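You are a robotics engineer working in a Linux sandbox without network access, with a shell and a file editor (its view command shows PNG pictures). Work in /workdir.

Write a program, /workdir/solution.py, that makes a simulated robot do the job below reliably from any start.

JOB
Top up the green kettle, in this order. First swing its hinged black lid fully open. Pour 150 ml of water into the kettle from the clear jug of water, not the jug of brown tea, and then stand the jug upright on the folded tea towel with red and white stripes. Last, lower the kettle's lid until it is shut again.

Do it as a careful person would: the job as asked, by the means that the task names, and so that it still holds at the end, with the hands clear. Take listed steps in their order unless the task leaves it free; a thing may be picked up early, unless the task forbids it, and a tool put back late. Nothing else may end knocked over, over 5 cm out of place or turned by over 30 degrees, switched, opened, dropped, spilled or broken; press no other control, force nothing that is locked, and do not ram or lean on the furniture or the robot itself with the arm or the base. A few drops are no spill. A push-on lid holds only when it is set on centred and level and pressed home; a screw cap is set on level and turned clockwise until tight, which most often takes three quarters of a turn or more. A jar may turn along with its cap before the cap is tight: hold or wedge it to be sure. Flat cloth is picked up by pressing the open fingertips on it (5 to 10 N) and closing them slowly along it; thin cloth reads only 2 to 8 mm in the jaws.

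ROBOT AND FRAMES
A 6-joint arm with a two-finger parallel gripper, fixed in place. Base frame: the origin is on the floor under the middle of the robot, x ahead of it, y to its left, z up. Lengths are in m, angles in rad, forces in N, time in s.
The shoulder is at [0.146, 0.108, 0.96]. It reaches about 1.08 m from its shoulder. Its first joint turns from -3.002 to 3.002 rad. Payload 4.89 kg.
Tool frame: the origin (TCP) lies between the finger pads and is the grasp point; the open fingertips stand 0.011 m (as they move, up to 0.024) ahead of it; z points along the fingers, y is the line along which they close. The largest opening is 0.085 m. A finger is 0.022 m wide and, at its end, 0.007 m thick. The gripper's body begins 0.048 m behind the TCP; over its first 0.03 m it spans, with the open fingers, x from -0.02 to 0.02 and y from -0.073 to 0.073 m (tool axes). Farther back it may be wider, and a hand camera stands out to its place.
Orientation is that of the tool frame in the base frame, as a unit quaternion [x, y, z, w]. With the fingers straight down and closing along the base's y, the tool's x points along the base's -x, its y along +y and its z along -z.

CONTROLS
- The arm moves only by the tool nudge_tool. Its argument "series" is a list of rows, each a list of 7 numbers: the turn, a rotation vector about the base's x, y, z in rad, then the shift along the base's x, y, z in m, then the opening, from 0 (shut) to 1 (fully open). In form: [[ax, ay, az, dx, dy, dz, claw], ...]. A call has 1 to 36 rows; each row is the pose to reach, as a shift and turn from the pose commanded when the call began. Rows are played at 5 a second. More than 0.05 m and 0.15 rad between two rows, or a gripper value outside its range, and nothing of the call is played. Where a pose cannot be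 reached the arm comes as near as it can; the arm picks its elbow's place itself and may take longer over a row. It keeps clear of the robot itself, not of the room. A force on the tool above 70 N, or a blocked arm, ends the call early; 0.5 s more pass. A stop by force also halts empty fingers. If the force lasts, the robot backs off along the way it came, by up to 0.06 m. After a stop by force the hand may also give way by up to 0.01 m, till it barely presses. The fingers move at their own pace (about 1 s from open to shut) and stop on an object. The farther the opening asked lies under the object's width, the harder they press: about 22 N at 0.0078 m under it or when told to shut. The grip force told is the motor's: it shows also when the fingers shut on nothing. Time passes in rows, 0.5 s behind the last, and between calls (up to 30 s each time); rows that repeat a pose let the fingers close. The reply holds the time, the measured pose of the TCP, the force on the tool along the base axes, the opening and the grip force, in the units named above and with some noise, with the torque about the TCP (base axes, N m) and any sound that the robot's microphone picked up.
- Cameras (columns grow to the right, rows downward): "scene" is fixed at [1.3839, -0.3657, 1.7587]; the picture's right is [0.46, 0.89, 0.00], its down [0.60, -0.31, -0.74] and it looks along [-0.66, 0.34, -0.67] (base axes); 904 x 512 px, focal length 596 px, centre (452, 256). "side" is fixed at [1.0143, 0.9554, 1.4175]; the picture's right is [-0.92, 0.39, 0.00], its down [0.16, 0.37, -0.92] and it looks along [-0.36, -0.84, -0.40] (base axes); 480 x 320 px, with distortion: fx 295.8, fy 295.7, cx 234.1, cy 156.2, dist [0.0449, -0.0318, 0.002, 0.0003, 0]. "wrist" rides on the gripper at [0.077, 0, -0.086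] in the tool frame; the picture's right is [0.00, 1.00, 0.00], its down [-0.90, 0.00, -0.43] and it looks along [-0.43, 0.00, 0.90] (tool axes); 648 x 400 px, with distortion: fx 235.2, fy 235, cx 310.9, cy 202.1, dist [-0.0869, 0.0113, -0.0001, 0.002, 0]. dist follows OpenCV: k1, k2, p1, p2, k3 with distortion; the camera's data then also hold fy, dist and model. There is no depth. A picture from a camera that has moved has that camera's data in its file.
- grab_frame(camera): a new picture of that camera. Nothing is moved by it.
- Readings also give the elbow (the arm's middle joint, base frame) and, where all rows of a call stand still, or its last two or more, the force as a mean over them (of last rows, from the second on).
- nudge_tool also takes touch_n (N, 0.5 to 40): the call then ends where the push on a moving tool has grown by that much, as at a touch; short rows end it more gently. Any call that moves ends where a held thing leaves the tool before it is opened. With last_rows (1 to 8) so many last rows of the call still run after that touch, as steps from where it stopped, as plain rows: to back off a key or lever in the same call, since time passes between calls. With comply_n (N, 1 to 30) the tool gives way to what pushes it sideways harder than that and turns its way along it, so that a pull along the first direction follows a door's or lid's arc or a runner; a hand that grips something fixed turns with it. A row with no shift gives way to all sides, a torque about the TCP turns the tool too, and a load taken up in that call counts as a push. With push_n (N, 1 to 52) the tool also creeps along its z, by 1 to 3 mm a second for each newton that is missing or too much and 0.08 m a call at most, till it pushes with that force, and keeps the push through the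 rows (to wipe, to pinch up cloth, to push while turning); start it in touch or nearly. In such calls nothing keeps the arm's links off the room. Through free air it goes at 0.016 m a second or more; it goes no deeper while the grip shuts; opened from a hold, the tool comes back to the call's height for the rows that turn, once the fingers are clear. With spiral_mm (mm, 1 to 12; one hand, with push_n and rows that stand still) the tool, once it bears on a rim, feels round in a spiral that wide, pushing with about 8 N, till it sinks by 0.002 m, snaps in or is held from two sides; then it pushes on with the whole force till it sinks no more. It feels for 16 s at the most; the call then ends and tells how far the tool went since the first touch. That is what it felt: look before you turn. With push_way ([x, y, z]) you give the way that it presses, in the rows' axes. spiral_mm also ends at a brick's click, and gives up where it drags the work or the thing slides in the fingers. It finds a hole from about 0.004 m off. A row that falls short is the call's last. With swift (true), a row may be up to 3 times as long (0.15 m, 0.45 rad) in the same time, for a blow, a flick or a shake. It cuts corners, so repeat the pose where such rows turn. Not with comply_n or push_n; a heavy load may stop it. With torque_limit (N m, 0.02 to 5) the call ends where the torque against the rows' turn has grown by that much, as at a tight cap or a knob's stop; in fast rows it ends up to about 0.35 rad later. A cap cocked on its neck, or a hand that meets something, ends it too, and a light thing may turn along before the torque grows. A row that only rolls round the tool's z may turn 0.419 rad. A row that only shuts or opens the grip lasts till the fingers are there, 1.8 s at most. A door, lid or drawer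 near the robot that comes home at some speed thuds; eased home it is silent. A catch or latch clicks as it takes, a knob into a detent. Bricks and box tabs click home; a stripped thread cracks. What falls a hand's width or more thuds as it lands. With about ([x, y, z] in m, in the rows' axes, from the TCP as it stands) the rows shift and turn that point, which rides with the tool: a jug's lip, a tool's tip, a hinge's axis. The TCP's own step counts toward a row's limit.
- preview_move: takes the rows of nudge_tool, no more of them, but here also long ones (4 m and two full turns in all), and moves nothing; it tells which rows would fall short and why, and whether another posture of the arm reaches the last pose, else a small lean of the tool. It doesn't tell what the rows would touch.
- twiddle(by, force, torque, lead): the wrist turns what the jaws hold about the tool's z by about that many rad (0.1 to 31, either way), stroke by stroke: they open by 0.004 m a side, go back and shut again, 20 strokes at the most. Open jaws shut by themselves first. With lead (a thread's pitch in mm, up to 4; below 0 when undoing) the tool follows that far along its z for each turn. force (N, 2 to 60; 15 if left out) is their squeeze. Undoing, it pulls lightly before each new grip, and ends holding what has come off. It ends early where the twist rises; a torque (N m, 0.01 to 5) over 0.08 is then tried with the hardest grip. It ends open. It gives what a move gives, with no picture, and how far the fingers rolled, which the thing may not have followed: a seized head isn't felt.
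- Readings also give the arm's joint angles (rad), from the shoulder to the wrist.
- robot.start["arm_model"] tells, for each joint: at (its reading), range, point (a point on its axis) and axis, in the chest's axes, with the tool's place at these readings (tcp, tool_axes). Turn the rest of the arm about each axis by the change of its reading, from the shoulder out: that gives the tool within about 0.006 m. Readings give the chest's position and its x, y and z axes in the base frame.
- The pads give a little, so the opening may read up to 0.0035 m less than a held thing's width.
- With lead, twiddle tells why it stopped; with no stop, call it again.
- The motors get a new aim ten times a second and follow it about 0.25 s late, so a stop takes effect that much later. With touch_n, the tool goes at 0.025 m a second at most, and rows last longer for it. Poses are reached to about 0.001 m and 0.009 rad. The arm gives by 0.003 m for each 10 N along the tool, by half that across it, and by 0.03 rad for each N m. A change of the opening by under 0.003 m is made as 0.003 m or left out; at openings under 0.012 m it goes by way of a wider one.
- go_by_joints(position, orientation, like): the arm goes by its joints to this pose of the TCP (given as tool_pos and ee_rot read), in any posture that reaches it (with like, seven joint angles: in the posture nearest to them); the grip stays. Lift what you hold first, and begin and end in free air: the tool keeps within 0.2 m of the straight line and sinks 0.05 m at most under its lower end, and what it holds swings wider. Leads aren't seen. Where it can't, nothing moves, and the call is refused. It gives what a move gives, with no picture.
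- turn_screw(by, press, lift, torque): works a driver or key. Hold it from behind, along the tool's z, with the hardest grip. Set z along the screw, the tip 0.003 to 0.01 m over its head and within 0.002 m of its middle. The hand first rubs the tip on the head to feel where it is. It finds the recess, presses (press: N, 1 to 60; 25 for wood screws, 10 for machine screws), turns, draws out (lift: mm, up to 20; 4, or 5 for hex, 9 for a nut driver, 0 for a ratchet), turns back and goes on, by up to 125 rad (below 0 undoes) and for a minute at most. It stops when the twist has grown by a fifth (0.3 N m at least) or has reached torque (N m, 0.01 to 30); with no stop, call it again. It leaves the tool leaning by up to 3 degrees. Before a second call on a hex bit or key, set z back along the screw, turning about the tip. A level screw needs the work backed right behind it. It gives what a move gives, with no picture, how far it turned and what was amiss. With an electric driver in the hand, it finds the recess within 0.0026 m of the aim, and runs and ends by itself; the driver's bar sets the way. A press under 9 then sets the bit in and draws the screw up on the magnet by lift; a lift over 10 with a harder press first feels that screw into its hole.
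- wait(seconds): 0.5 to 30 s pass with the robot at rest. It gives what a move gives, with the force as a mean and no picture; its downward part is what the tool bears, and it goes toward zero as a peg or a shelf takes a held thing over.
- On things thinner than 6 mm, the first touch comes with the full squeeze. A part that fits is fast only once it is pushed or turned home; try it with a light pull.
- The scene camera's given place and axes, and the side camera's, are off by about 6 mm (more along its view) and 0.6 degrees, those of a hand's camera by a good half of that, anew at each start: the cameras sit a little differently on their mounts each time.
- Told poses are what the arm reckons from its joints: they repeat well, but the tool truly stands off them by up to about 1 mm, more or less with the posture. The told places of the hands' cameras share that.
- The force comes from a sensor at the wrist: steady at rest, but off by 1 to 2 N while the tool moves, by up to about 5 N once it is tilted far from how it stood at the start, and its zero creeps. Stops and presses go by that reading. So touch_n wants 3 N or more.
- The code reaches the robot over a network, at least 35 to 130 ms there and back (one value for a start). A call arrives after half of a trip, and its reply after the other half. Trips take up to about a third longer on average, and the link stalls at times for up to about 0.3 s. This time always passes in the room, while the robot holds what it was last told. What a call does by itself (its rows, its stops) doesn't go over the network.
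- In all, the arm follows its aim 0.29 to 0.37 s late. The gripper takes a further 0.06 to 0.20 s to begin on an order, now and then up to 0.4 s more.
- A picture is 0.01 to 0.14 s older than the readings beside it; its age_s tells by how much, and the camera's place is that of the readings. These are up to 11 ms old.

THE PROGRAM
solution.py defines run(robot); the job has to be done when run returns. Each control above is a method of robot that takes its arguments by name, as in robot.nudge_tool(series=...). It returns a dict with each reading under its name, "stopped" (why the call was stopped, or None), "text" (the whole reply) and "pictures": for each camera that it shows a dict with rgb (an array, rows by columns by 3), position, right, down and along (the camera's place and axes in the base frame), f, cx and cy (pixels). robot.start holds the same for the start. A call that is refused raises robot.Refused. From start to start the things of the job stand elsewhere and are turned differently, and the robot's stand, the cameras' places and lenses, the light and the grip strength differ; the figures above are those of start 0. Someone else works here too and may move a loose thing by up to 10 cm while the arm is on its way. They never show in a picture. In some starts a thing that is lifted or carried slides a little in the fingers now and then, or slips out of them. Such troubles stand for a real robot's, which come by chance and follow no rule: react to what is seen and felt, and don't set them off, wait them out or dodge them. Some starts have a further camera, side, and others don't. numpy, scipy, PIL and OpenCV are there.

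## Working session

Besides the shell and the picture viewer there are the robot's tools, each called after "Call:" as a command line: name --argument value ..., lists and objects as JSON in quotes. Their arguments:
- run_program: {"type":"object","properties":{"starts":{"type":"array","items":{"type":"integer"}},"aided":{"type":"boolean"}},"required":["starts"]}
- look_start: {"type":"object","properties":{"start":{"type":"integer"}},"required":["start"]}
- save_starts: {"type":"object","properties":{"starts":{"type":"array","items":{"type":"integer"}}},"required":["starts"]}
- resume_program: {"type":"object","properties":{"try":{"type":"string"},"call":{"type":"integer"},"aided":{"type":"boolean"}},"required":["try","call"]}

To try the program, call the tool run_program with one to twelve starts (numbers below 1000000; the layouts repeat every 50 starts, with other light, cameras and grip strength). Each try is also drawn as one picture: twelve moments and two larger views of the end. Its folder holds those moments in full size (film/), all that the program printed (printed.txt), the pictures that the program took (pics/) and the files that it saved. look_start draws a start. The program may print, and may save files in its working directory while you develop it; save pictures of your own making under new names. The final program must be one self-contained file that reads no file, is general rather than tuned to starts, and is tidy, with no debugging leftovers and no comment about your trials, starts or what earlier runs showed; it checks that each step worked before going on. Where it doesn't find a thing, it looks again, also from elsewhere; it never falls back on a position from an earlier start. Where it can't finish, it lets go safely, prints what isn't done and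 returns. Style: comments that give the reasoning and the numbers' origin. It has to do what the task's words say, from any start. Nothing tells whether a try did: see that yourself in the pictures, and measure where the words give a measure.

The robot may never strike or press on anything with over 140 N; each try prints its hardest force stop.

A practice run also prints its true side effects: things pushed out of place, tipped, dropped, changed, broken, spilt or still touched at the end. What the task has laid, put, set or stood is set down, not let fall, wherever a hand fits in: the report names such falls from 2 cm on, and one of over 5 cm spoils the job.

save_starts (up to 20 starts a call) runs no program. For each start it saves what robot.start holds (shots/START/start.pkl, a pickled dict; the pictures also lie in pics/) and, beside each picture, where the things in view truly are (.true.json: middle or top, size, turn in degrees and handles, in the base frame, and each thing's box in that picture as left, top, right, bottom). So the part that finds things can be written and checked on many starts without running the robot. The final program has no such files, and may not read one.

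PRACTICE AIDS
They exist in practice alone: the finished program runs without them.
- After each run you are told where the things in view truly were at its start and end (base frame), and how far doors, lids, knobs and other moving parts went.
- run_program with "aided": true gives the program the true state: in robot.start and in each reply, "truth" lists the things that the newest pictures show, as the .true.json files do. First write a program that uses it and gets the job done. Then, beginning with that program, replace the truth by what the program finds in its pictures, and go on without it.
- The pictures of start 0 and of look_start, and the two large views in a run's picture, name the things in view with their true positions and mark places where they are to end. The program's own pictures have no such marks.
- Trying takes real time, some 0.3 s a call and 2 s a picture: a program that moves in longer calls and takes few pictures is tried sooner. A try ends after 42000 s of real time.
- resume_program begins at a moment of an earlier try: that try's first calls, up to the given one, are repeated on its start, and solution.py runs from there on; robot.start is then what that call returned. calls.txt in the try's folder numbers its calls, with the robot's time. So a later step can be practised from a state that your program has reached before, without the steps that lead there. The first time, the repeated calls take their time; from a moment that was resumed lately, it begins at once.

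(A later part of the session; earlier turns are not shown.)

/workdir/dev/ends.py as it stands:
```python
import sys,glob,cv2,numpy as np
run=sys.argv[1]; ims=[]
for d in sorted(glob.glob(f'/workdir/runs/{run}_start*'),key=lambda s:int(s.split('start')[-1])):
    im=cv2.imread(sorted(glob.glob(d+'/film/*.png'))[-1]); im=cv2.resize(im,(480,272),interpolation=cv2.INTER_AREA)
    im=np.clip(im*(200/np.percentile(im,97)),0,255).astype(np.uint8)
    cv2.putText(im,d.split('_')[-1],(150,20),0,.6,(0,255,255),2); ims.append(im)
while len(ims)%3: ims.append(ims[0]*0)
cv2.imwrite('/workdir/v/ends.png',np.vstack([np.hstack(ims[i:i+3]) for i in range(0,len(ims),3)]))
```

```bash
cd /workdir && sed -n 1,420p solution.py
```

```text
"""Top up the green kettle: open its lid, pour in 150 ml, stand the jug on the towel, shut the lid.

The kettle and the jug are located by fitting their outlines to the camera pictures. The jug is
wider than the jaws and swivels in a pinch on its round handle, so it is held by its wall, at the
rim, and poured over the opposite side. The wrist's force reading wanders by as much as 150 ml
weigh, so the amount is measured from the water line in the jug.

Poses are 4 x 4 matrices in the base frame; lengths are in m, angles in rad and volumes in ml.
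"""
import functools
import itertools
from dataclasses import dataclass, replace

import cv2
import numpy as np
from scipy.ndimage import maximum_filter
from scipy.optimize import brentq
from scipy.sparse.csgraph import dijkstra
from scipy.spatial.transform import Rotation

DEG = np.pi / 180
AMOUNT = 150.0
COUNTER = 0.87      # height of the worktop; the fits may correct it by a few mm
X, Y, Z = np.eye(3)


class Setback(Exception):
    """A step did not work out. Its caller looks again and retries, or gives up."""


# ---------------------------------------------------------------------------------------------
# Geometry. Everything here also works on stacks of vectors and poses.
# ---------------------------------------------------------------------------------------------

def length(v):
    return np.linalg.norm(v, axis=-1)


def unit(v):
    return v / np.maximum(length(v), 1e-12)[..., None]


def vector(x, y, z):
    return np.stack(np.broadcast_arrays(x, y, z), -1).astype(float)


def heading(angle):
    return vector(np.cos(angle), np.sin(angle), 0)


def azimuth(v):
    return np.arctan2(v[..., 1], v[..., 0])


def wrap(angle):
    return (angle + np.pi) % (2 * np.pi) - np.pi


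def make_pose(axes, origin):
    axes, origin = np.asarray(axes), np.asarray(origin)
    pose = np.zeros(np.broadcast_shapes(axes.shape[:-2], origin.shape[:-1]) + (4, 4))
    pose[..., :3, :3], pose[..., :3, 3], pose[..., 3, 3] = axes, origin, 1
    return pose


def shift(v):
    return make_pose(np.eye(3), v)


def turn(axis, angle=1.0):
    rotvec = np.asarray(angle, float)[..., None] * axis
    axes = Rotation.from_rotvec(rotvec.reshape(-1, 3)).as_matrix()
    return make_pose(axes.reshape(rotvec.shape + (3,)), np.zeros(3))


def place(pose):
    return pose[..., :3, 3]


def moved(pose, by, rotvec=np.zeros(3)):
    """The pose shifted along, and turned in place about, the base's axes."""
    return make_pose((turn(rotvec) @ pose)[..., :3, :3], place(pose) + by)


def turn_between(a, b):
    return Rotation.from_matrix(b[..., :3, :3] @ np.swapaxes(a[..., :3, :3], -1, -2)).as_rotvec()


def apply(pose, points):
    """Points (n x 3) given in a frame, or in each of a stack of frames, as base-frame points."""
    return np.asarray(points) @ np.swapaxes(pose[..., :3, :3], -1, -2) + place(pose)[..., None, :]


def local(pose, points):
    return (points - place(pose)) @ pose[:3, :3]


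def tilt_of(pose):
    return np.arccos(np.clip(pose[..., 2, 2], -1, 1))


def levelled(pose):
    """The pose turned in place, by the shortest way, until its z is up."""
    return moved(pose, 0, unit(np.cross(pose[..., :3, 2], Z)) * tilt_of(pose)[..., None])


def ring(radius, height, count):
    return radius * heading(np.arange(count) * 2 * np.pi / count) + height * Z


def along(corners, count):
    """Evenly spaced points on a polyline."""
    corners = np.asarray(corners, float)
    run = np.r_[0, np.cumsum(length(np.diff(corners, axis=0)))]
    return np.stack([np.interp(np.linspace(0, run[-1], count), run, c) for c in corners.T], -1)


def cylinder_gap(points, radius, bottom, top):
    """Signed distance of points from an upright solid of revolution."""
    out = length(points[..., :2]) - radius
    over = np.maximum(points[..., 2] - top, bottom - points[..., 2])
    return np.where((out > 0) & (over > 0), np.hypot(out, over), np.maximum(out, over))


def box_gap(points, low, high):
    over = np.maximum(points - high, low - points)
    return length(np.maximum(over, 0)) + np.minimum(over.max(-1), 0)


# ---------------------------------------------------------------------------------------------
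# The things. Their sizes are measured from close pictures. A thing's frame has its origin under
# its axis and x toward its handle.
# ---------------------------------------------------------------------------------------------

# What a piece of outline looks like: any step in colour, a step with the bright side inward, the
# same unless something as bright as the floor is behind it, or a thin bright line.
STEP, BRIGHT_INSIDE, PALE_INSIDE, LINE = range(4)


@dataclass
class Edge:
    """A piece of outline. `inside` is a point, or one for each point, on its inner side."""
    name: str
    points: np.ndarray
    inside: np.ndarray
    look: int = STEP


def tube_edges(name, spine, radius, eye, look=STEP):
    across = radius * unit(np.cross(np.gradient(spine, axis=0), spine - eye))
    return [Edge(name, spine + side * across, spine, look) for side in (1, -1)]


def flank_edges(heights, radii, eye):
    """The two lines along which the sight grazes a slightly tapered upright body."""
    apparent = np.polyval(np.polyfit(heights, radii, 1), eye[2])
    spread = np.arccos(np.clip(apparent / max(length(eye[:2]), 1e-6), -1, 1))
    spine = heights[:, None] * Z
    return [Edge('flank', spine + radii[:, None] * heading(azimuth(eye) + side * spread), spine)
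            for side in (1, -1)]


@dataclass(frozen=True)
class Kettle:
    pose: np.ndarray
    state: float = 0.0          # the lid's angle

    RADIUS, MOUTH_RADIUS = 0.066, 0.063
    HEIGHT, BAND = 0.195, 0.135                     # the steel band begins at BAND
    HINGE, OPEN = np.array([0.063, 0, 0.200]), 95 * DEG
    LID_RADIUS, LID_UNDER, LID_TOP = 0.062, -0.003, 0.002       # from the hinge, as is BAR
    BAR = np.array([-0.083, 0, 0.028])              # the middle of the lid's loop handle
    LOOP = BAR + along([(0, -0.022, -0.019), (0, -0.022, -0.0045), (0, -0.0175, 0),
                        (0, 0.0175, 0), (0, 0.022, -0.0045), (0, 0.022, -0.019)], 22)
    HANDLE = along([(0.071, 0, 0.178), (0.091, 0, 0.176), (0.102, 0, 0.170),
                    (0.1065, 0, 0.157), (0.1065, 0, 0.085),
                    (0.102, 0, 0.073), (0.091, 0, 0.067), (0.072, 0, 0.062)], 28)

    @classmethod
    def radius(cls, height):
        return np.interp(height, [cls.BAND, cls.HEIGHT], [cls.RADIUS, cls.MOUTH_RADIUS])

    def lid_frame(self, angle=None):
        """The lid's frame (origin on the hinge) in the kettle's."""
        return shift(self.HINGE) @ turn(Y, self.state if angle is None else angle)

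    def edges(self, eye):
        lid = self.lid_frame()
        disc = lid @ shift(-self.HINGE[0] * X)
        face = self.LID_TOP - 0.0008 if local(lid, eye)[2] > 0 else self.LID_UNDER + 0.0008
        spout = shift([-0.078, 0, 0.193]) @ turn(Y, -47 * DEG)
        heights = np.linspace(0.015, 0.185, 16)
        return [Edge('mouth', ring(0.0623, self.HEIGHT, 72), self.HEIGHT * Z, LINE),
                Edge('band', ring(0.0658, self.BAND, 60), ring(0.0658, 0, 60), BRIGHT_INSIDE),
                Edge('foot', ring(self.RADIUS, 0.003, 48), ring(self.RADIUS, 0.1, 48),
                     BRIGHT_INSIDE),
                Edge('lid', apply(disc, ring(self.LID_RADIUS, face, 60)), place(disc)),
                Edge('spout', apply(spout, ring(0.0105, 0, 14)), place(spout)),
                *flank_edges(heights, self.radius(heights), eye),
                *tube_edges('loop', apply(lid, self.LOOP), 0.004, eye),
                *tube_edges('handle', self.HANDLE, 0.0086, eye)]

    def solid_gap(self, points):
        on_lid = local(self.lid_frame(), points) + self.HINGE[0] * X
        return np.minimum(cylinder_gap(points, self.radius(points[..., 2]), 0, self.HEIGHT),
                          cylinder_gap(on_lid, self.LID_RADIUS, self.LID_UNDER, self.LID_TOP))

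    def hides(self, points, eye):
        steps = np.arange(0.008, 0.16, 0.003)[:, None, None]
        return (self.solid_gap(points + steps * unit(eye - points)) < -0.0008).any(0)

    def gap(self, points):
        """Distance of base-frame points from the kettle, and from the corner behind it on the
        right, where things as tall as it, such as the kitchen roll, are kept."""
        offsets = points - place(self.pose)
        corner = np.maximum(box_gap(offsets, (0.09, -0.5, 0), (0.5, 0.03, 0.2)),
                            0.13 - length(offsets[..., :2]))
        points = local(self.pose, points)
        points[..., 1] = abs(points[..., 1])
        on_loop = local(self.lid_frame(), points) - self.BAR
        bar = box_gap(on_loop, (-0.004, -0.026, -0.004), (0.004, 0.026, 0.004))
        legs = box_gap(on_loop, (-0.004, 0.018, -0.026), (0.004, 0.026, 0))
        handle = box_gap(points, (0, -0.009, 0.05), (0.115, 0.009, 0.186))
        spout = length(points - [-0.075, 0, 0.190]) - 0.012
        return np.minimum.reduce([self.solid_gap(points), bar, legs, handle, spout, corner])


@dataclass(frozen=True)
class Jug:
    pose: np.ndarray
    state: float = 0.065        # height at which the water's surface crosses the jug's axis

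    HEIGHT, FLOOR, WALL = 0.130, 0.004, 0.003
    FOOT_RADIUS, RIM_RADIUS = 0.0428, 0.0519
    TAPER = (RIM_RADIUS - FOOT_RADIUS) / HEIGHT
    HANDLE = along([(0.054, 0, 0.1146), (0.076, 0, 0.112), (0.084, 0, 0.108), (0.087, 0, 0.0995),
                    (0.087, 0, 0.050), (0.084, 0, 0.042), (0.076, 0, 0.038), (0.051, 0, 0.033)], 28)

    @classmethod
    def radius(cls, height):
        return cls.FOOT_RADIUS + cls.TAPER * height

    def edges(self, eye):
        heights = np.linspace(0.008, 0.122, 16)
        return [Edge('rim', ring(self.RIM_RADIUS, self.HEIGHT, 80), self.HEIGHT * Z, PALE_INSIDE),
                Edge('inner rim', ring(0.0487, self.HEIGHT, 60), ring(0.06, self.HEIGHT, 60),
                     BRIGHT_INSIDE),
                Edge('foot', ring(self.FOOT_RADIUS, 0.0005, 48), ring(self.FOOT_RADIUS, 0.1, 48)),
                *flank_edges(heights, self.radius(heights), eye),
                *tube_edges('handle', self.HANDLE, 0.0051, eye, BRIGHT_INSIDE)]

    def water_lines(self, levels):
        """Where level surfaces that cross the axis at these heights meet the tapered wall."""
        around, up, levels = ring(1, 0, 90), self.pose[2, :3], levels[:, None, None]
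        rise = -(around @ up)[:, None] / up[2]
        reach = (self.radius(levels) - self.WALL) / (1 - self.TAPER * rise)
        return reach * (around + rise * Z) + levels * Z

    def body_gap(self, points):
        radius = self.radius(np.clip(points[..., 2], 0, self.HEIGHT))
        return cylinder_gap(points, radius, 0, self.HEIGHT)

    def hides(self, points, eye):
        """The milky wall hides the far side's outline."""
        steps = np.arange(0.008, 0.12, 0.008)[:, None, None]
        return (self.body_gap(points + steps * unit(eye - points)) < -0.0003).any(0)

    def gap(self, points):
        points = local(self.pose, points)
        handle = box_gap(points, (0, -0.005, 0.028), (0.092, 0.005, 0.12))
        return np.minimum(self.body_gap(points), handle)


def standing(x, y, yaw=0.0):
    return shift([x, y, COUNTER]) @ turn(Z, yaw)


# ---------------------------------------------------------------------------------------------
# The water in the jug
# ---------------------------------------------------------------------------------------------

POISE = 14 * DEG    # a pour begins and ends this far short of the tilt at which water runs out
FLOW = 0.01         # see outflow


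def volume(level, tilt=0.0):
    """What the tilted jug holds below a surface that crosses its axis at this height."""
    heights, layer = np.linspace(Jug.FLOOR, Jug.HEIGHT, 250, endpoint=False, retstep=True)
    radii = Jug.radius(heights + layer / 2) - Jug.WALL
    chord = np.clip((level - heights - layer / 2) / (radii * max(np.tan(tilt), 0.02)), -1, 1)
    return 1e6 * layer * (radii ** 2 * (np.arccos(-chord) + chord * np.sqrt(1 - chord ** 2))).sum()


def capacity(tilt):
    return volume(Jug.HEIGHT - (Jug.RIM_RADIUS - Jug.WALL) * np.tan(tilt), tilt)


def brim_tilt(water):
    """The tilt at which this much water stands at the lip."""
    return brentq(lambda tilt: capacity(tilt) - np.clip(water, 5, 750), 0, 89.5 * DEG)


def pour_tilts(water, peak):
    """The tilts of a pour, one for each row of 0.2 s. It is brisk, since a trickle clings to the
    jug's wall and runs down beside the kettle."""
    brim = brim_tilt(water)
    lead = brim - POISE * np.array([1, 0.86, 0.68, 0.46, 0.21])
    rise = brim + (peak - brim) * np.array([0.07, 0.38, 0.68, 0.9])
    fall = brim + (peak - brim) * np.array([0.65, 0.25])
    return np.r_[lead, rise, np.full(7, peak), fall, lead[::-1]]


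def outflow(water, tilts):
    """What runs out. As over a round weir, the flow goes with the square of what stands above
    the lip. The factor, and what the lip holds back at each tilt, are calibrated against the
    water line, to about 5 ml a pour."""
    left, step = water, 0.025
    times = np.arange(len(tilts)) * 0.2
    retained = np.interp(tilts / DEG, [45, 70], [35, 0]) + [capacity(tilt) for tilt in tilts]
    for holds in np.interp(np.arange(0, times[-1], step), times, retained):
        left -= step * FLOW * max(left - holds, 0) ** 2
    return water - left


def peak_tilt(water, amount):
    brim = brim_tilt(water)
    peaks = np.linspace(brim, min(brim + 25 * DEG, 88 * DEG), 26)
    return np.interp(amount, [outflow(water, pour_tilts(water, p)) for p in peaks], peaks)


# ---------------------------------------------------------------------------------------------
# Pictures, and fitting a thing's outline to them
# ---------------------------------------------------------------------------------------------

# Weights for View.hue. Grey has the same GREEN under the room's warm and cool lights.
GREEN, RED, WARM = (-1.6, 2.6, -1), (1, -1, 0), (1, 0, -1)


class View:
    """One picture. `mount` is the correction to the camera's told pose, in its own frame."""

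    def __init__(self, picture, opening=None, mount=np.zeros(6)):
        self.picture, self.mount, self.on_wrist = picture, mount, opening is not None
        axes = np.column_stack([picture[k] for k in ('right', 'down', 'along')])
        self.told = make_pose(Rotation.from_matrix(axes).as_matrix(), picture['position'])
        rgb = np.asarray(picture['rgb'], np.float32)
        # Exposure differs between cameras, so the brightest twentieth is scaled to one.
        self.rgb = cv2.GaussianBlur(rgb, (0, 0), 0.7) / max(np.percentile(rgb.mean(2), 95), 1)
        self.rgb = self.rgb.astype(np.float32)
        self.free = np.zeros(rgb.shape[:2], np.float32)
        self.free[4:-4, 4:-4] = 1
        if self.on_wrist:
            self.mask_fingers(opening)

    def hue(self, weights, blur=1.2):
        """A weighted sum of log red, green and blue, less that of the picture's bright parts."""
        value = np.log(cv2.GaussianBlur(self.rgb, (0, 0), blur) + 0.02) @ np.float32(weights)
        return value - np.median(value[self.rgb.mean(2) > 0.4])

    def mask_fingers(self, opening):
        """Blank out the hand. The corners are read off pictures of the shut and the open hand,
        as columns from the middle and rows."""
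        shut = [(-3, 212), (22, 212), (26, 224), (40, 224), (52, 272), (110, 260), (310, 392),
                (310, 400), (0, 400), (0, 335), (-3, 335), (-3, 300)]
        wide = [(78, 226), (104, 226), (116, 248), (126, 256), (156, 280), (212, 286), (292, 392),
                (292, 400), (0, 400), (0, 335), (92, 340), (72, 262)]
        corners = np.array(shut) + (np.array(wide) - shut) * np.clip(opening / 0.085, 0, 1)
        for side in (1, -1):
            outline = corners * [side, 1] + [self.picture['cx'], self.picture['cy'] - 202]
            cv2.fillPoly(self.free, [np.round(outline).astype(np.int32)], 0)

    def mask(self, points):
        """Blank out the convex hull of these points."""
        pixels = np.clip(self.project(points), -2000, 2000).astype(np.int32)
        cv2.fillConvexPoly(self.free, cv2.convexHull(pixels), 0)

    def camera(self, change=0):
        mount = self.mount + change
        return self.told @ moved(np.eye(4), mount[:3], mount[3:])

    def project(self, points, change=0):
        picture, points = self.picture, local(self.camera(change), points)
        # Beyond these bounds a point is far outside the picture, where the lens model folds back.
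        depth = np.maximum(points[..., 2], np.maximum(length(points[..., :2]) / 2.2, 1e-6))
        x, y = points[..., 0] / depth, points[..., 1] / depth
        k1, k2, p1, p2, k3 = picture.get('dist', np.zeros(5))
        r2 = np.minimum(x * x + y * y, 2.2 * (picture['cx'] / picture['f']) ** 2)
        radial = 1 + r2 * (k1 + r2 * (k2 + r2 * k3))
        u = x * radial + 2 * p1 * x * y + p2 * (r2 + 2 * x * x)
        v = y * radial + 2 * p2 * x * y + p1 * (r2 + 2 * y * y)
        return np.stack([picture['cx'] - 0.5 + picture['f'] * u,
                         picture['cy'] - 0.5 + picture.get('fy', picture['f']) * v], -1)


def sample(image, pixels):
    """Interpolated values of an image at an array of pixels; zero outside of it."""
    flat = pixels.reshape(-1, 2).astype(np.float32)
    padded = np.resize(flat, (len(flat) // 1024 + 1, 1024, 2))      # remap limits a map's sides
    values = cv2.remap(image, padded, None, cv2.INTER_LINEAR).reshape((-1,) + image.shape[2:])
    return values[:len(flat)].reshape(pixels.shape[:-1] + image.shape[2:])


def outline_pixels(thing, view, change=0):
    edges = thing.edges(local(thing.pose, place(view.camera())))
    return view.project(apply(thing.pose, np.concatenate([e.points for e in edges])), change)


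class Match:
    """The picture's edges that lie within `reach` pixels across a thing's expected outline."""

    FAINT = 0.018       # a step of this share of white is about twice the grain

    def __init__(self, thing, view, reach, parts=None):
        eye = local(thing.pose, place(view.camera()))
        edges = thing.edges(eye)
        points = np.concatenate([e.points for e in edges])
        sizes = [len(e.points) for e in edges]
        names = np.repeat([e.name for e in edges], sizes)
        ahead = np.concatenate([e.points + 0.1 * np.gradient(e.points, axis=0) for e in edges])
        inner = np.concatenate([e.points + 0.05 * (e.inside - e.points) for e in edges])
```

Call:
run_program --starts '[628812,895863,172064,945315,413516,26467,360068,673719,462920,303321,643072,266473]'

```text
start 628812: the program ran to its end; ended at 276 s after 221 calls; force stops 0; side effects: none; picture: runs/043_start628812/film.png
truly, at the start (base frame, m): kettle lid middle [0.644, -0.313, 1.071], turned to -0.0 degrees (shut 0.0, open 95.0); water jug middle [0.739, -0.042, 0.935], turned -60.0 degrees; kettle middle [0.671, -0.309, 0.967], turned 8.0 degrees; folded tea towel middle [0.784, 0.31, 0.878], turned 51.0 degrees
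truly, at the end (base frame, m): kettle lid middle [0.644, -0.314, 1.071], turned to -0.0 degrees (shut 0.0, open 95.0); water jug middle [0.798, 0.284, 0.952], turned -67.0 degrees; kettle middle [0.671, -0.309, 0.967], turned 10.0 degrees; folded tea towel middle [0.784, 0.31, 0.878], turned 51.0 degrees
truly, parts that move: kettle lid turns from 0 (shut) to 95 (open) degrees: -0 at the start, -0 to 95 on the way, -0 at the end; kettle hundred degree key slides from 0 (shut) to 3 (open) mm: -0 at the start, -0 to -0 on the way, -0 at the end; kettle eighty five degree key slides from 0 (shut) to 3 (open) mm: -0 at the start, -0 to -0 on the way, -0 at the end; kettle forty five degree key slides from 0 (shut) to 3 (open) mm: -0 at the start, -0 to -0 on the way, -0 at the end; peninsula top drawer slides from 0 (shut) to 450 (open) mm: 0 at the start, 0 to 0 on the way, 0 at the end
done: opening the kettle's lid
143 ml poured
done: pouring 150 ml
done: standing the jug on the towel
done: shutting the lid

start 895863: the program ran to its end; ended at 222 s after 164 calls; force stops 0; side effects: none; picture: runs/043_start895863/film.png
truly, at the start (base frame, m): kettle lid middle [0.708, -0.332, 1.071], turned to -0.0 degrees (shut 0.0, open 95.0); water jug middle [0.686, 0.109, 0.935], turned 87.0 degrees; kettle middle [0.681, -0.336, 0.967], turned -172.0 degrees; folded tea towel middle [0.714, 0.323, 0.878], turned -71.0 degrees
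truly, at the end (base frame, m): kettle lid middle [0.708, -0.333, 1.071], turned to -0.0 degrees (shut 0.0, open 95.0); water jug middle [0.73, 0.342, 0.952], turned 58.0 degrees; kettle middle [0.681, -0.336, 0.967], turned -173.0 degrees; folded tea towel middle [0.714, 0.323, 0.878], turned -71.0 degrees
truly, parts that move: kettle lid turns from 0 (shut) to 95 (open) degrees: -0 at the start, -0 to 95 on the way, -0 at the end; kettle hundred degree key slides from 0 (shut) to 3 (open) mm: -0 at the start, -0 to -0 on the way, -0 at the end; kettle eighty five degree key slides from 0 (shut) to 3 (open) mm: -0 at the start, -0 to -0 on the way, -0 at the end; kettle forty five degree key slides from 0 (shut) to 3 (open) mm: -0 at the start, -0 to -0 on the way, -0 at the end
done: opening the kettle's lid
148 ml poured
done: pouring 150 ml
done: standing the jug on the towel
done: shutting the lid

start 172064: the program ran to its end; ended at 209 s after 165 calls; force stops 0; side effects: none; picture: runs/043_start172064/film.png
truly, at the start (base frame, m): kettle lid middle [0.77, -0.256, 1.071], turned to -0.0 degrees (shut 0.0, open 95.0); water jug middle [0.807, -0.088, 0.935], turned 138.0 degrees; kettle middle [0.769, -0.283, 0.967], turned -91.0 degrees; folded tea towel middle [0.745, 0.276, 0.878], turned 110.0 degrees
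truly, at the end (base frame, m): kettle lid middle [0.77, -0.256, 1.071], turned to -0.0 degrees (shut 0.0, open 95.0); water jug middle [0.73, 0.274, 0.952], turned -173.0 degrees; kettle middle [0.769, -0.284, 0.967], turned -92.0 degrees; folded tea towel middle [0.745, 0.276, 0.878], turned 110.0 degrees
truly, parts that move: kettle lid turns from 0 (shut) to 95 (open) degrees: -0 at the start, -0 to 95 on the way, -0 at the end; kettle hundred degree key slides from 0 (shut) to 3 (open) mm: -0 at the start, -0 to -0 on the way, -0 at the end; kettle eighty five degree key slides from 0 (shut) to 3 (open) mm: -0 at the start, -0 to -0 on the way, -0 at the end; kettle forty five degree key slides from 0 (shut) to 3 (open) mm: -0 at the start, -0 to -0 on the way, -0 at the end
done: opening the kettle's lid
147 ml poured
done: pouring 150 ml
done: standing the jug on the towel
done: shutting the lid

start 945315: the program ran to its end; ended at 218 s after 159 calls; force stops 0; side effects: none; picture: runs/043_start945315/film.png
truly, at the start (base frame, m): kettle lid middle [0.778, -0.27, 1.071], turned to -0.0 degrees (shut 0.0, open 95.0); water jug middle [0.777, -0.046, 0.935], turned 77.0 degrees; kettle middle [0.752, -0.261, 0.967], turned 162.0 degrees; folded tea towel middle [0.751, 0.357, 0.878], turned 76.0 degrees
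truly, at the end (base frame, m): kettle lid middle [0.778, -0.269, 1.071], turned to -0.0 degrees (shut 0.0, open 95.0); water jug middle [0.744, 0.371, 0.952], turned 110.0 degrees; kettle middle [0.753, -0.261, 0.967], turned 162.0 degrees; folded tea towel middle [0.751, 0.357, 0.878], turned 76.0 degrees
truly, parts that move: kettle lid turns from 0 (shut) to 95 (open) degrees: -0 at the start, -0 to 95 on the way, -0 at the end; kettle hundred degree key slides from 0 (shut) to 3 (open) mm: -0 at the start, -0 to -0 on the way, -0 at the end; kettle eighty five degree key slides from 0 (shut) to 3 (open) mm: -0 at the start, -0 to -0 on the way, -0 at the end; kettle forty five degree key slides from 0 (shut) to 3 (open) mm: -0 at the start, -0 to -0 on the way, -0 at the end; peninsula top drawer slides from 0 (shut) to 450 (open) mm: 0 at the start, 0 to 0 on the way, 0 at the end
done: opening the kettle's lid
149 ml poured
done: pouring 150 ml
done: standing the jug on the towel
done: shutting the lid

start 413516: the program ran to its end; ended at 229 s after 170 calls; force stops 0; side effects: none; picture: runs/043_start413516/film.png
truly, at the start (base frame, m): kettle lid middle [0.656, -0.115, 1.071], turned to -0.0 degrees (shut 0.0, open 95.0); water jug middle [0.654, 0.157, 0.935], turned 72.0 degrees; kettle middle [0.663, -0.089, 0.967], turned 74.0 degrees; folded tea towel middle [0.878, 0.263, 0.878], turned 71.0 degrees
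truly, at the end (base frame, m): kettle lid middle [0.658, -0.111, 1.071], turned to 0.0 degrees (shut 0.0, open 95.0); water jug middle [0.89, 0.243, 0.952], turned -63.0 degrees; kettle middle [0.667, -0.085, 0.967], turned 71.0 degrees; folded tea towel middle [0.878, 0.263, 0.878], turned 71.0 degrees
truly, parts that move: kettle lid turns from 0 (shut) to 95 (open) degrees: -0 at the start, -0 to 95 on the way, 0 at the end; peninsula top drawer slides from 0 (shut) to 450 (open) mm: 0 at the start, 0 to 0 on the way, 0 at the end
done: opening the kettle's lid
152 ml poured
done: pouring 150 ml
done: standing the jug on the towel
done: shutting the lid

start 26467: the program ran to its end; ended at 215 s after 167 calls; force stops 0; side effects: none; picture: runs/043_start26467/film.png
truly, at the start (base frame, m): kettle lid middle [0.696, -0.085, 1.071], turned to -0.0 degrees (shut 0.0, open 95.0); water jug middle [0.713, 0.156, 0.935], turned 80.0 degrees; kettle middle [0.669, -0.085, 0.967], turned 179.0 degrees; folded tea towel middle [0.756, 0.47, 0.878], turned -156.0 degrees
truly, at the end (base frame, m): kettle lid middle [0.695, -0.085, 1.071], turned to -0.0 degrees (shut 0.0, open 95.0); water jug middle [0.743, 0.48, 0.952], turned 131.0 degrees; kettle middle [0.668, -0.084, 0.967], turned 179.0 degrees; folded tea towel middle [0.756, 0.47, 0.878], turned -156.0 degrees
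truly, parts that move: kettle lid turns from 0 (shut) to 95 (open) degrees: -0 at the start, -0 to 95 on the way, -0 at the end; peninsula top drawer slides from 0 (shut) to 450 (open) mm: 0 at the start, 0 to 0 on the way, 0 at the end
done: opening the kettle's lid
146 ml poured
done: pouring 150 ml
done: standing the jug on the towel
done: shutting the lid

start 360068: the program ran to its end; ended at 215 s after 157 calls; force stops 0; side effects: none; picture: runs/043_start360068/film.png
truly, at the start (base frame, m): kettle lid middle [0.806, -0.171, 1.071], turned to -0.0 degrees (shut 0.0, open 95.0); water jug middle [0.728, 0.09, 0.935], turned 15.0 degrees; kettle middle [0.804, -0.198, 0.967], turned -95.0 degrees; folded tea towel middle [0.805, 0.413, 0.878], turned 64.0 degrees
truly, at the end (base frame, m): kettle lid middle [0.807, -0.173, 1.071], turned to -0.0 degrees (shut 0.0, open 95.0); water jug middle [0.792, 0.429, 0.952], turned 129.0 degrees; kettle middle [0.804, -0.2, 0.967], turned -96.0 degrees; folded tea towel middle [0.805, 0.413, 0.878], turned 64.0 degrees
truly, parts that move: kettle lid turns from 0 (shut) to 95 (open) degrees: -0 at the start, -0 to 95 on the way, -0 at the end; kettle forty five degree key slides from 0 (shut) to 3 (open) mm: -0 at the start, -0 to -0 on the way, -0 at the end; kettle eighty five degree key slides from 0 (shut) to 3 (open) mm: -0 at the start, -0 to -0 on the way, -0 at the end; kettle hundred degree key slides from 0 (shut) to 3 (open) mm: -0 at the start, -0 to -0 on the way, -0 at the end; peninsula top drawer slides from 0 (shut) to 450 (open) mm: 0 at the start, 0 to 0 on the way, 0 at the end
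done: opening the kettle's lid
150 ml poured
done: pouring 150 ml
done: standing the jug on the towel
done: shutting the lid

start 673719: the program ran to its end; ended at 262 s after 192 calls; force stops 0; side effects: none; picture: runs/043_start673719/film.png
truly, at the start (base frame, m): kettle lid middle [0.755, -0.335, 1.071], turned to -0.0 degrees (shut 0.0, open 95.0); water jug middle [0.84, 0.041, 0.935], turned -8.0 degrees; kettle middle [0.761, -0.309, 0.967], turned 76.0 degrees; folded tea towel middle [0.785, 0.285, 0.878], turned 13.0 degrees
truly, at the end (base frame, m): kettle lid middle [0.756, -0.332, 1.071], turned to -0.0 degrees (shut 0.0, open 95.0); water jug middle [0.763, 0.274, 0.952], turned -164.0 degrees; kettle middle [0.762, -0.306, 0.967], turned 77.0 degrees; folded tea towel middle [0.785, 0.285, 0.878], turned 13.0 degrees
truly, parts that move: kettle lid turns from 0 (shut) to 95 (open) degrees: -0 at the start, -0 to 95 on the way, -0 at the end; kettle hundred degree key slides from 0 (shut) to 3 (open) mm: -0 at the start, -0 to -0 on the way, -0 at the end; kettle eighty five degree key slides from 0 (shut) to 3 (open) mm: -0 at the start, -0 to -0 on the way, -0 at the end; kettle forty five degree key slides from 0 (shut) to 3 (open) mm: -0 at the start, -0 to -0 on the way, -0 at the end; peninsula top drawer slides from 0 (shut) to 450 (open) mm: 0 at the start, 0 to 0 on the way, 0 at the end
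done: opening the kettle's lid
154 ml poured
done: pouring 150 ml
done: standing the jug on the towel
done: shutting the lid

start 462920: the program ran to its end; ended at 288 s after 212 calls; force stops 0; side effects: none; picture: runs/043_start462920/film.png
truly, at the start (base frame, m): kettle lid middle [0.825, -0.202, 1.071], turned to -0.0 degrees (shut 0.0, open 95.0); water jug middle [0.775, 0.078, 0.935], turned -34.0 degrees; kettle middle [0.829, -0.229, 0.967], turned -81.0 degrees; folded tea towel middle [0.849, 0.358, 0.878], turned 56.0 degrees
truly, at the end (base frame, m): kettle lid middle [0.824, -0.202, 1.071], turned to 0.0 degrees (shut 0.0, open 95.0); water jug middle [0.825, 0.356, 0.952], turned 179.0 degrees; kettle middle [0.829, -0.229, 0.967], turned -79.0 degrees; folded tea towel middle [0.849, 0.358, 0.878], turned 57.0 degrees
truly, parts that move: kettle lid turns from 0 (shut) to 95 (open) degrees: -0 at the start, -0 to 95 on the way, 0 at the end; kettle hundred degree key slides from 0 (shut) to 3 (open) mm: -0 at the start, -0 to -0 on the way, -0 at the end; kettle eighty five degree key slides from 0 (shut) to 3 (open) mm: -0 at the start, -0 to -0 on the way, -0 at the end
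done: opening the kettle's lid
153 ml poured
done: pouring 150 ml
done: standing the jug on the towel
done: shutting the lid

start 303321: the program ran to its end; ended at 207 s after 173 calls; force stops 0; side effects: none; picture: runs/043_start303321/film.png
truly, at the start (base frame, m): kettle lid middle [0.666, -0.238, 1.071], turned to -0.0 degrees (shut 0.0, open 95.0); water jug middle [0.717, 0.001, 0.935], turned 147.0 degrees; kettle middle [0.668, -0.265, 0.967], turned -85.0 degrees; folded tea towel middle [0.735, 0.425, 0.878], turned -153.0 degrees
truly, at the end (base frame, m): kettle lid middle [0.666, -0.239, 1.071], turned to -0.0 degrees (shut 0.0, open 95.0); water jug middle [0.713, 0.412, 0.952], turned -144.0 degrees; kettle middle [0.669, -0.266, 0.967], turned -85.0 degrees; folded tea towel middle [0.735, 0.425, 0.878], turned -153.0 degrees
truly, parts that move: kettle lid turns from 0 (shut) to 95 (open) degrees: -0 at the start, -0 to 95 on the way, -0 at the end; kettle hundred degree key slides from 0 (shut) to 3 (open) mm: -0 at the start, -0 to -0 on the way, -0 at the end; kettle eighty five degree key slides from 0 (shut) to 3 (open) mm: -0 at the start, -0 to -0 on the way, -0 at the end; kettle forty five degree key slides from 0 (shut) to 3 (open) mm: -0 at the start, -0 to -0 on the way, -0 at the end; peninsula top drawer slides from 0 (shut) to 450 (open) mm: 0 at the start, 0 to 0 on the way, 0 at the end
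done: opening the kettle's lid
146 ml poured
done: pouring 150 ml
done: standing the jug on the towel
done: shutting the lid

start 643072: the program ran to its end; ended at 275 s after 221 calls; force stops 0; side effects: none; picture: runs/043_start643072/film.png
truly, at the start (base frame, m): kettle lid middle [0.761, -0.275, 1.071], turned to -0.0 degrees (shut 0.0, open 95.0); water jug middle [0.787, 0.038, 0.935], turned -122.0 degrees; kettle middle [0.785, -0.261, 0.967], turned 29.0 degrees; folded tea towel middle [0.903, 0.365, 0.878], turned 147.0 degrees
truly, at the end (base frame, m): kettle lid middle [0.761, -0.276, 1.071], turned to -0.0 degrees (shut 0.0, open 95.0); water jug middle [0.862, 0.359, 0.952], turned 169.0 degrees; kettle middle [0.784, -0.261, 0.967], turned 32.0 degrees; folded tea towel middle [0.903, 0.365, 0.878], turned 147.0 degrees
truly, parts that move: kettle lid turns from 0 (shut) to 95 (open) degrees: -0 at the start, -0 to 95 on the way, -0 at the end; kettle hundred degree key slides from 0 (shut) to 3 (open) mm: -0 at the start, -0 to -0 on the way, -0 at the end; kettle eighty five degree key slides from 0 (shut) to 3 (open) mm: -0 at the start, -0 to -0 on the way, -0 at the end; kettle forty five degree key slides from 0 (shut) to 3 (open) mm: -0 at the start, -0 to -0 on the way, -0 at the end
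done: opening the kettle's lid
144 ml poured
done: pouring 150 ml
done: standing the jug on the towel
done: shutting the lid

start 266473: the program ran to its end; ended at 228 s after 172 calls; force stops 0; side effects: none; picture: runs/043_start266473/film.png
truly, at the start (base frame, m): kettle lid middle [0.676, -0.249, 1.071], turned to -0.0 degrees (shut 0.0, open 95.0); water jug middle [0.712, 0.045, 0.935], turned -149.0 degrees; kettle middle [0.683, -0.223, 0.967], turned 75.0 degrees; folded tea towel middle [0.7, 0.292, 0.878], turned -129.0 degrees
truly, at the end (base frame, m): kettle lid middle [0.677, -0.245, 1.071], turned to -0.0 degrees (shut 0.0, open 95.0); water jug middle [0.694, 0.273, 0.952], turned -111.0 degrees; kettle middle [0.683, -0.219, 0.967], turned 75.0 degrees; folded tea towel middle [0.699, 0.292, 0.878], turned -129.0 degrees
truly, parts that move: kettle lid turns from 0 (shut) to 95 (open) degrees: -0 at the start, -0 to 94.6 on the way, -0 at the end; kettle hundred degree key slides from 0 (shut) to 3 (open) mm: -0 at the start, -0 to -0 on the way, -0 at the end; kettle eighty five degree key slides from 0 (shut) to 3 (open) mm: -0 at the start, -0 to -0 on the way, -0 at the end; kettle forty five degree key slides from 0 (shut) to 3 (open) mm: -0 at the start, -0 to -0 on the way, -0 at the end
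done: opening the kettle's lid
152 ml poured
done: pouring 150 ml
done: standing the jug on the towel
done: shutting the lid
```

```bash
cd /workdir && python dev/ends.py 043 && cd dev && timeout 560 python audit2.py 043 2>&1 | tail -60
```

```text
26467  [381. 381.] [233. 241.] diff 144 146 097:88%51/0°378 101:93%51/0°377 105:91%51/0°376 108:92%51/0° 112:92%51/0°232 113:92%51/0°232 117:82%50/0°224
172064  [446. 446.] [306. 302.] diff 142 147 101:87%44/0°443 103:85%44/0°442 107:91%44/0°441 109:86%44/0° 114:91%44/0°296 115:92%44/0°296 119:86%44/0°294
266473  [369. 373.] [225. 217.] diff 150 152 105:87%51/0°368 107:85%51/0°366 111:82%51/0°369 114:82%50/0° 118:84%51/0°215 119:83%51/0°217 123:77%51/0°213
303321  [347. 346.] [194. 202.] diff 148 146 102:85%52/0°342 106:79%52/0°341 110:82%52/0°341 114:80%52/0° 118:80%52/0°196 119:79%52/0°195 123:83%51/1°191
360068  [399. 399.] [248. 245.] diff 153 150 089:89%52/0°394 093:94%52/1°393 097:91%52/1°390 100:89%52/0° 104:91%52/0°244 105:90%52/0°242 109:82%52/1°236
413516  [398. 401.] [253. 246.] diff 150 152 099:85%48/0°392 102:79%48/1°391 106:85%46/1°384 109:93%48/1° 113:84%47/1°240 114:86%46/1°239 118:89%48/1°242
462920  [462. 458.] [305. 308.] diff 153 153 124:78%42/0°455 128:79%43/1°455 132:84%43/1°451 134:77%42/0° 138:78%42/0°302 139:76%42/0°302 143:79%42/0°298
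628812  [396. 397.] [252. 256.] diff 143 143 129:90%51/0°394 131:92%47/1°394 135:85%47/1°392 137:90%47/1° 141:84%46/0°251 142:84%46/1°252 146:92%46/1°248
643072  [359. 365.] [217. 211.] diff 148 144 123:83%52/0°354 127:88%52/0°356 131:73%52/1°355 133:87%52/0° 137:73%52/1°210 138:74%52/1°209 142:86%52/0°209
673719  [458. 452.] [300. 300.] diff 155 154 127:92%43/0°447 131:89%43/1°123 135:89%43/0°451 137:85%43/0° 141:89%43/0°294 142:87%43/0°294 146:73%42/1°292
895863  [444. 446.] [294. 291.] diff 153 148 090:87%45/0°434 094:89%45/1°432 096:81%44/1°436 100:77%44/1°437 102:85%44/0° 108:79%44/0°284 109:79%44/0°288 113:74%44/0°285
945315  [419. 414.] [268. 267.] diff 150 149 090:94%49/0°413 092:88%49/0°412 096:91%49/0°412 099:91%49/0° 103:92%49/0°263 104:92%49/0°263 108:91%49/0°259
```

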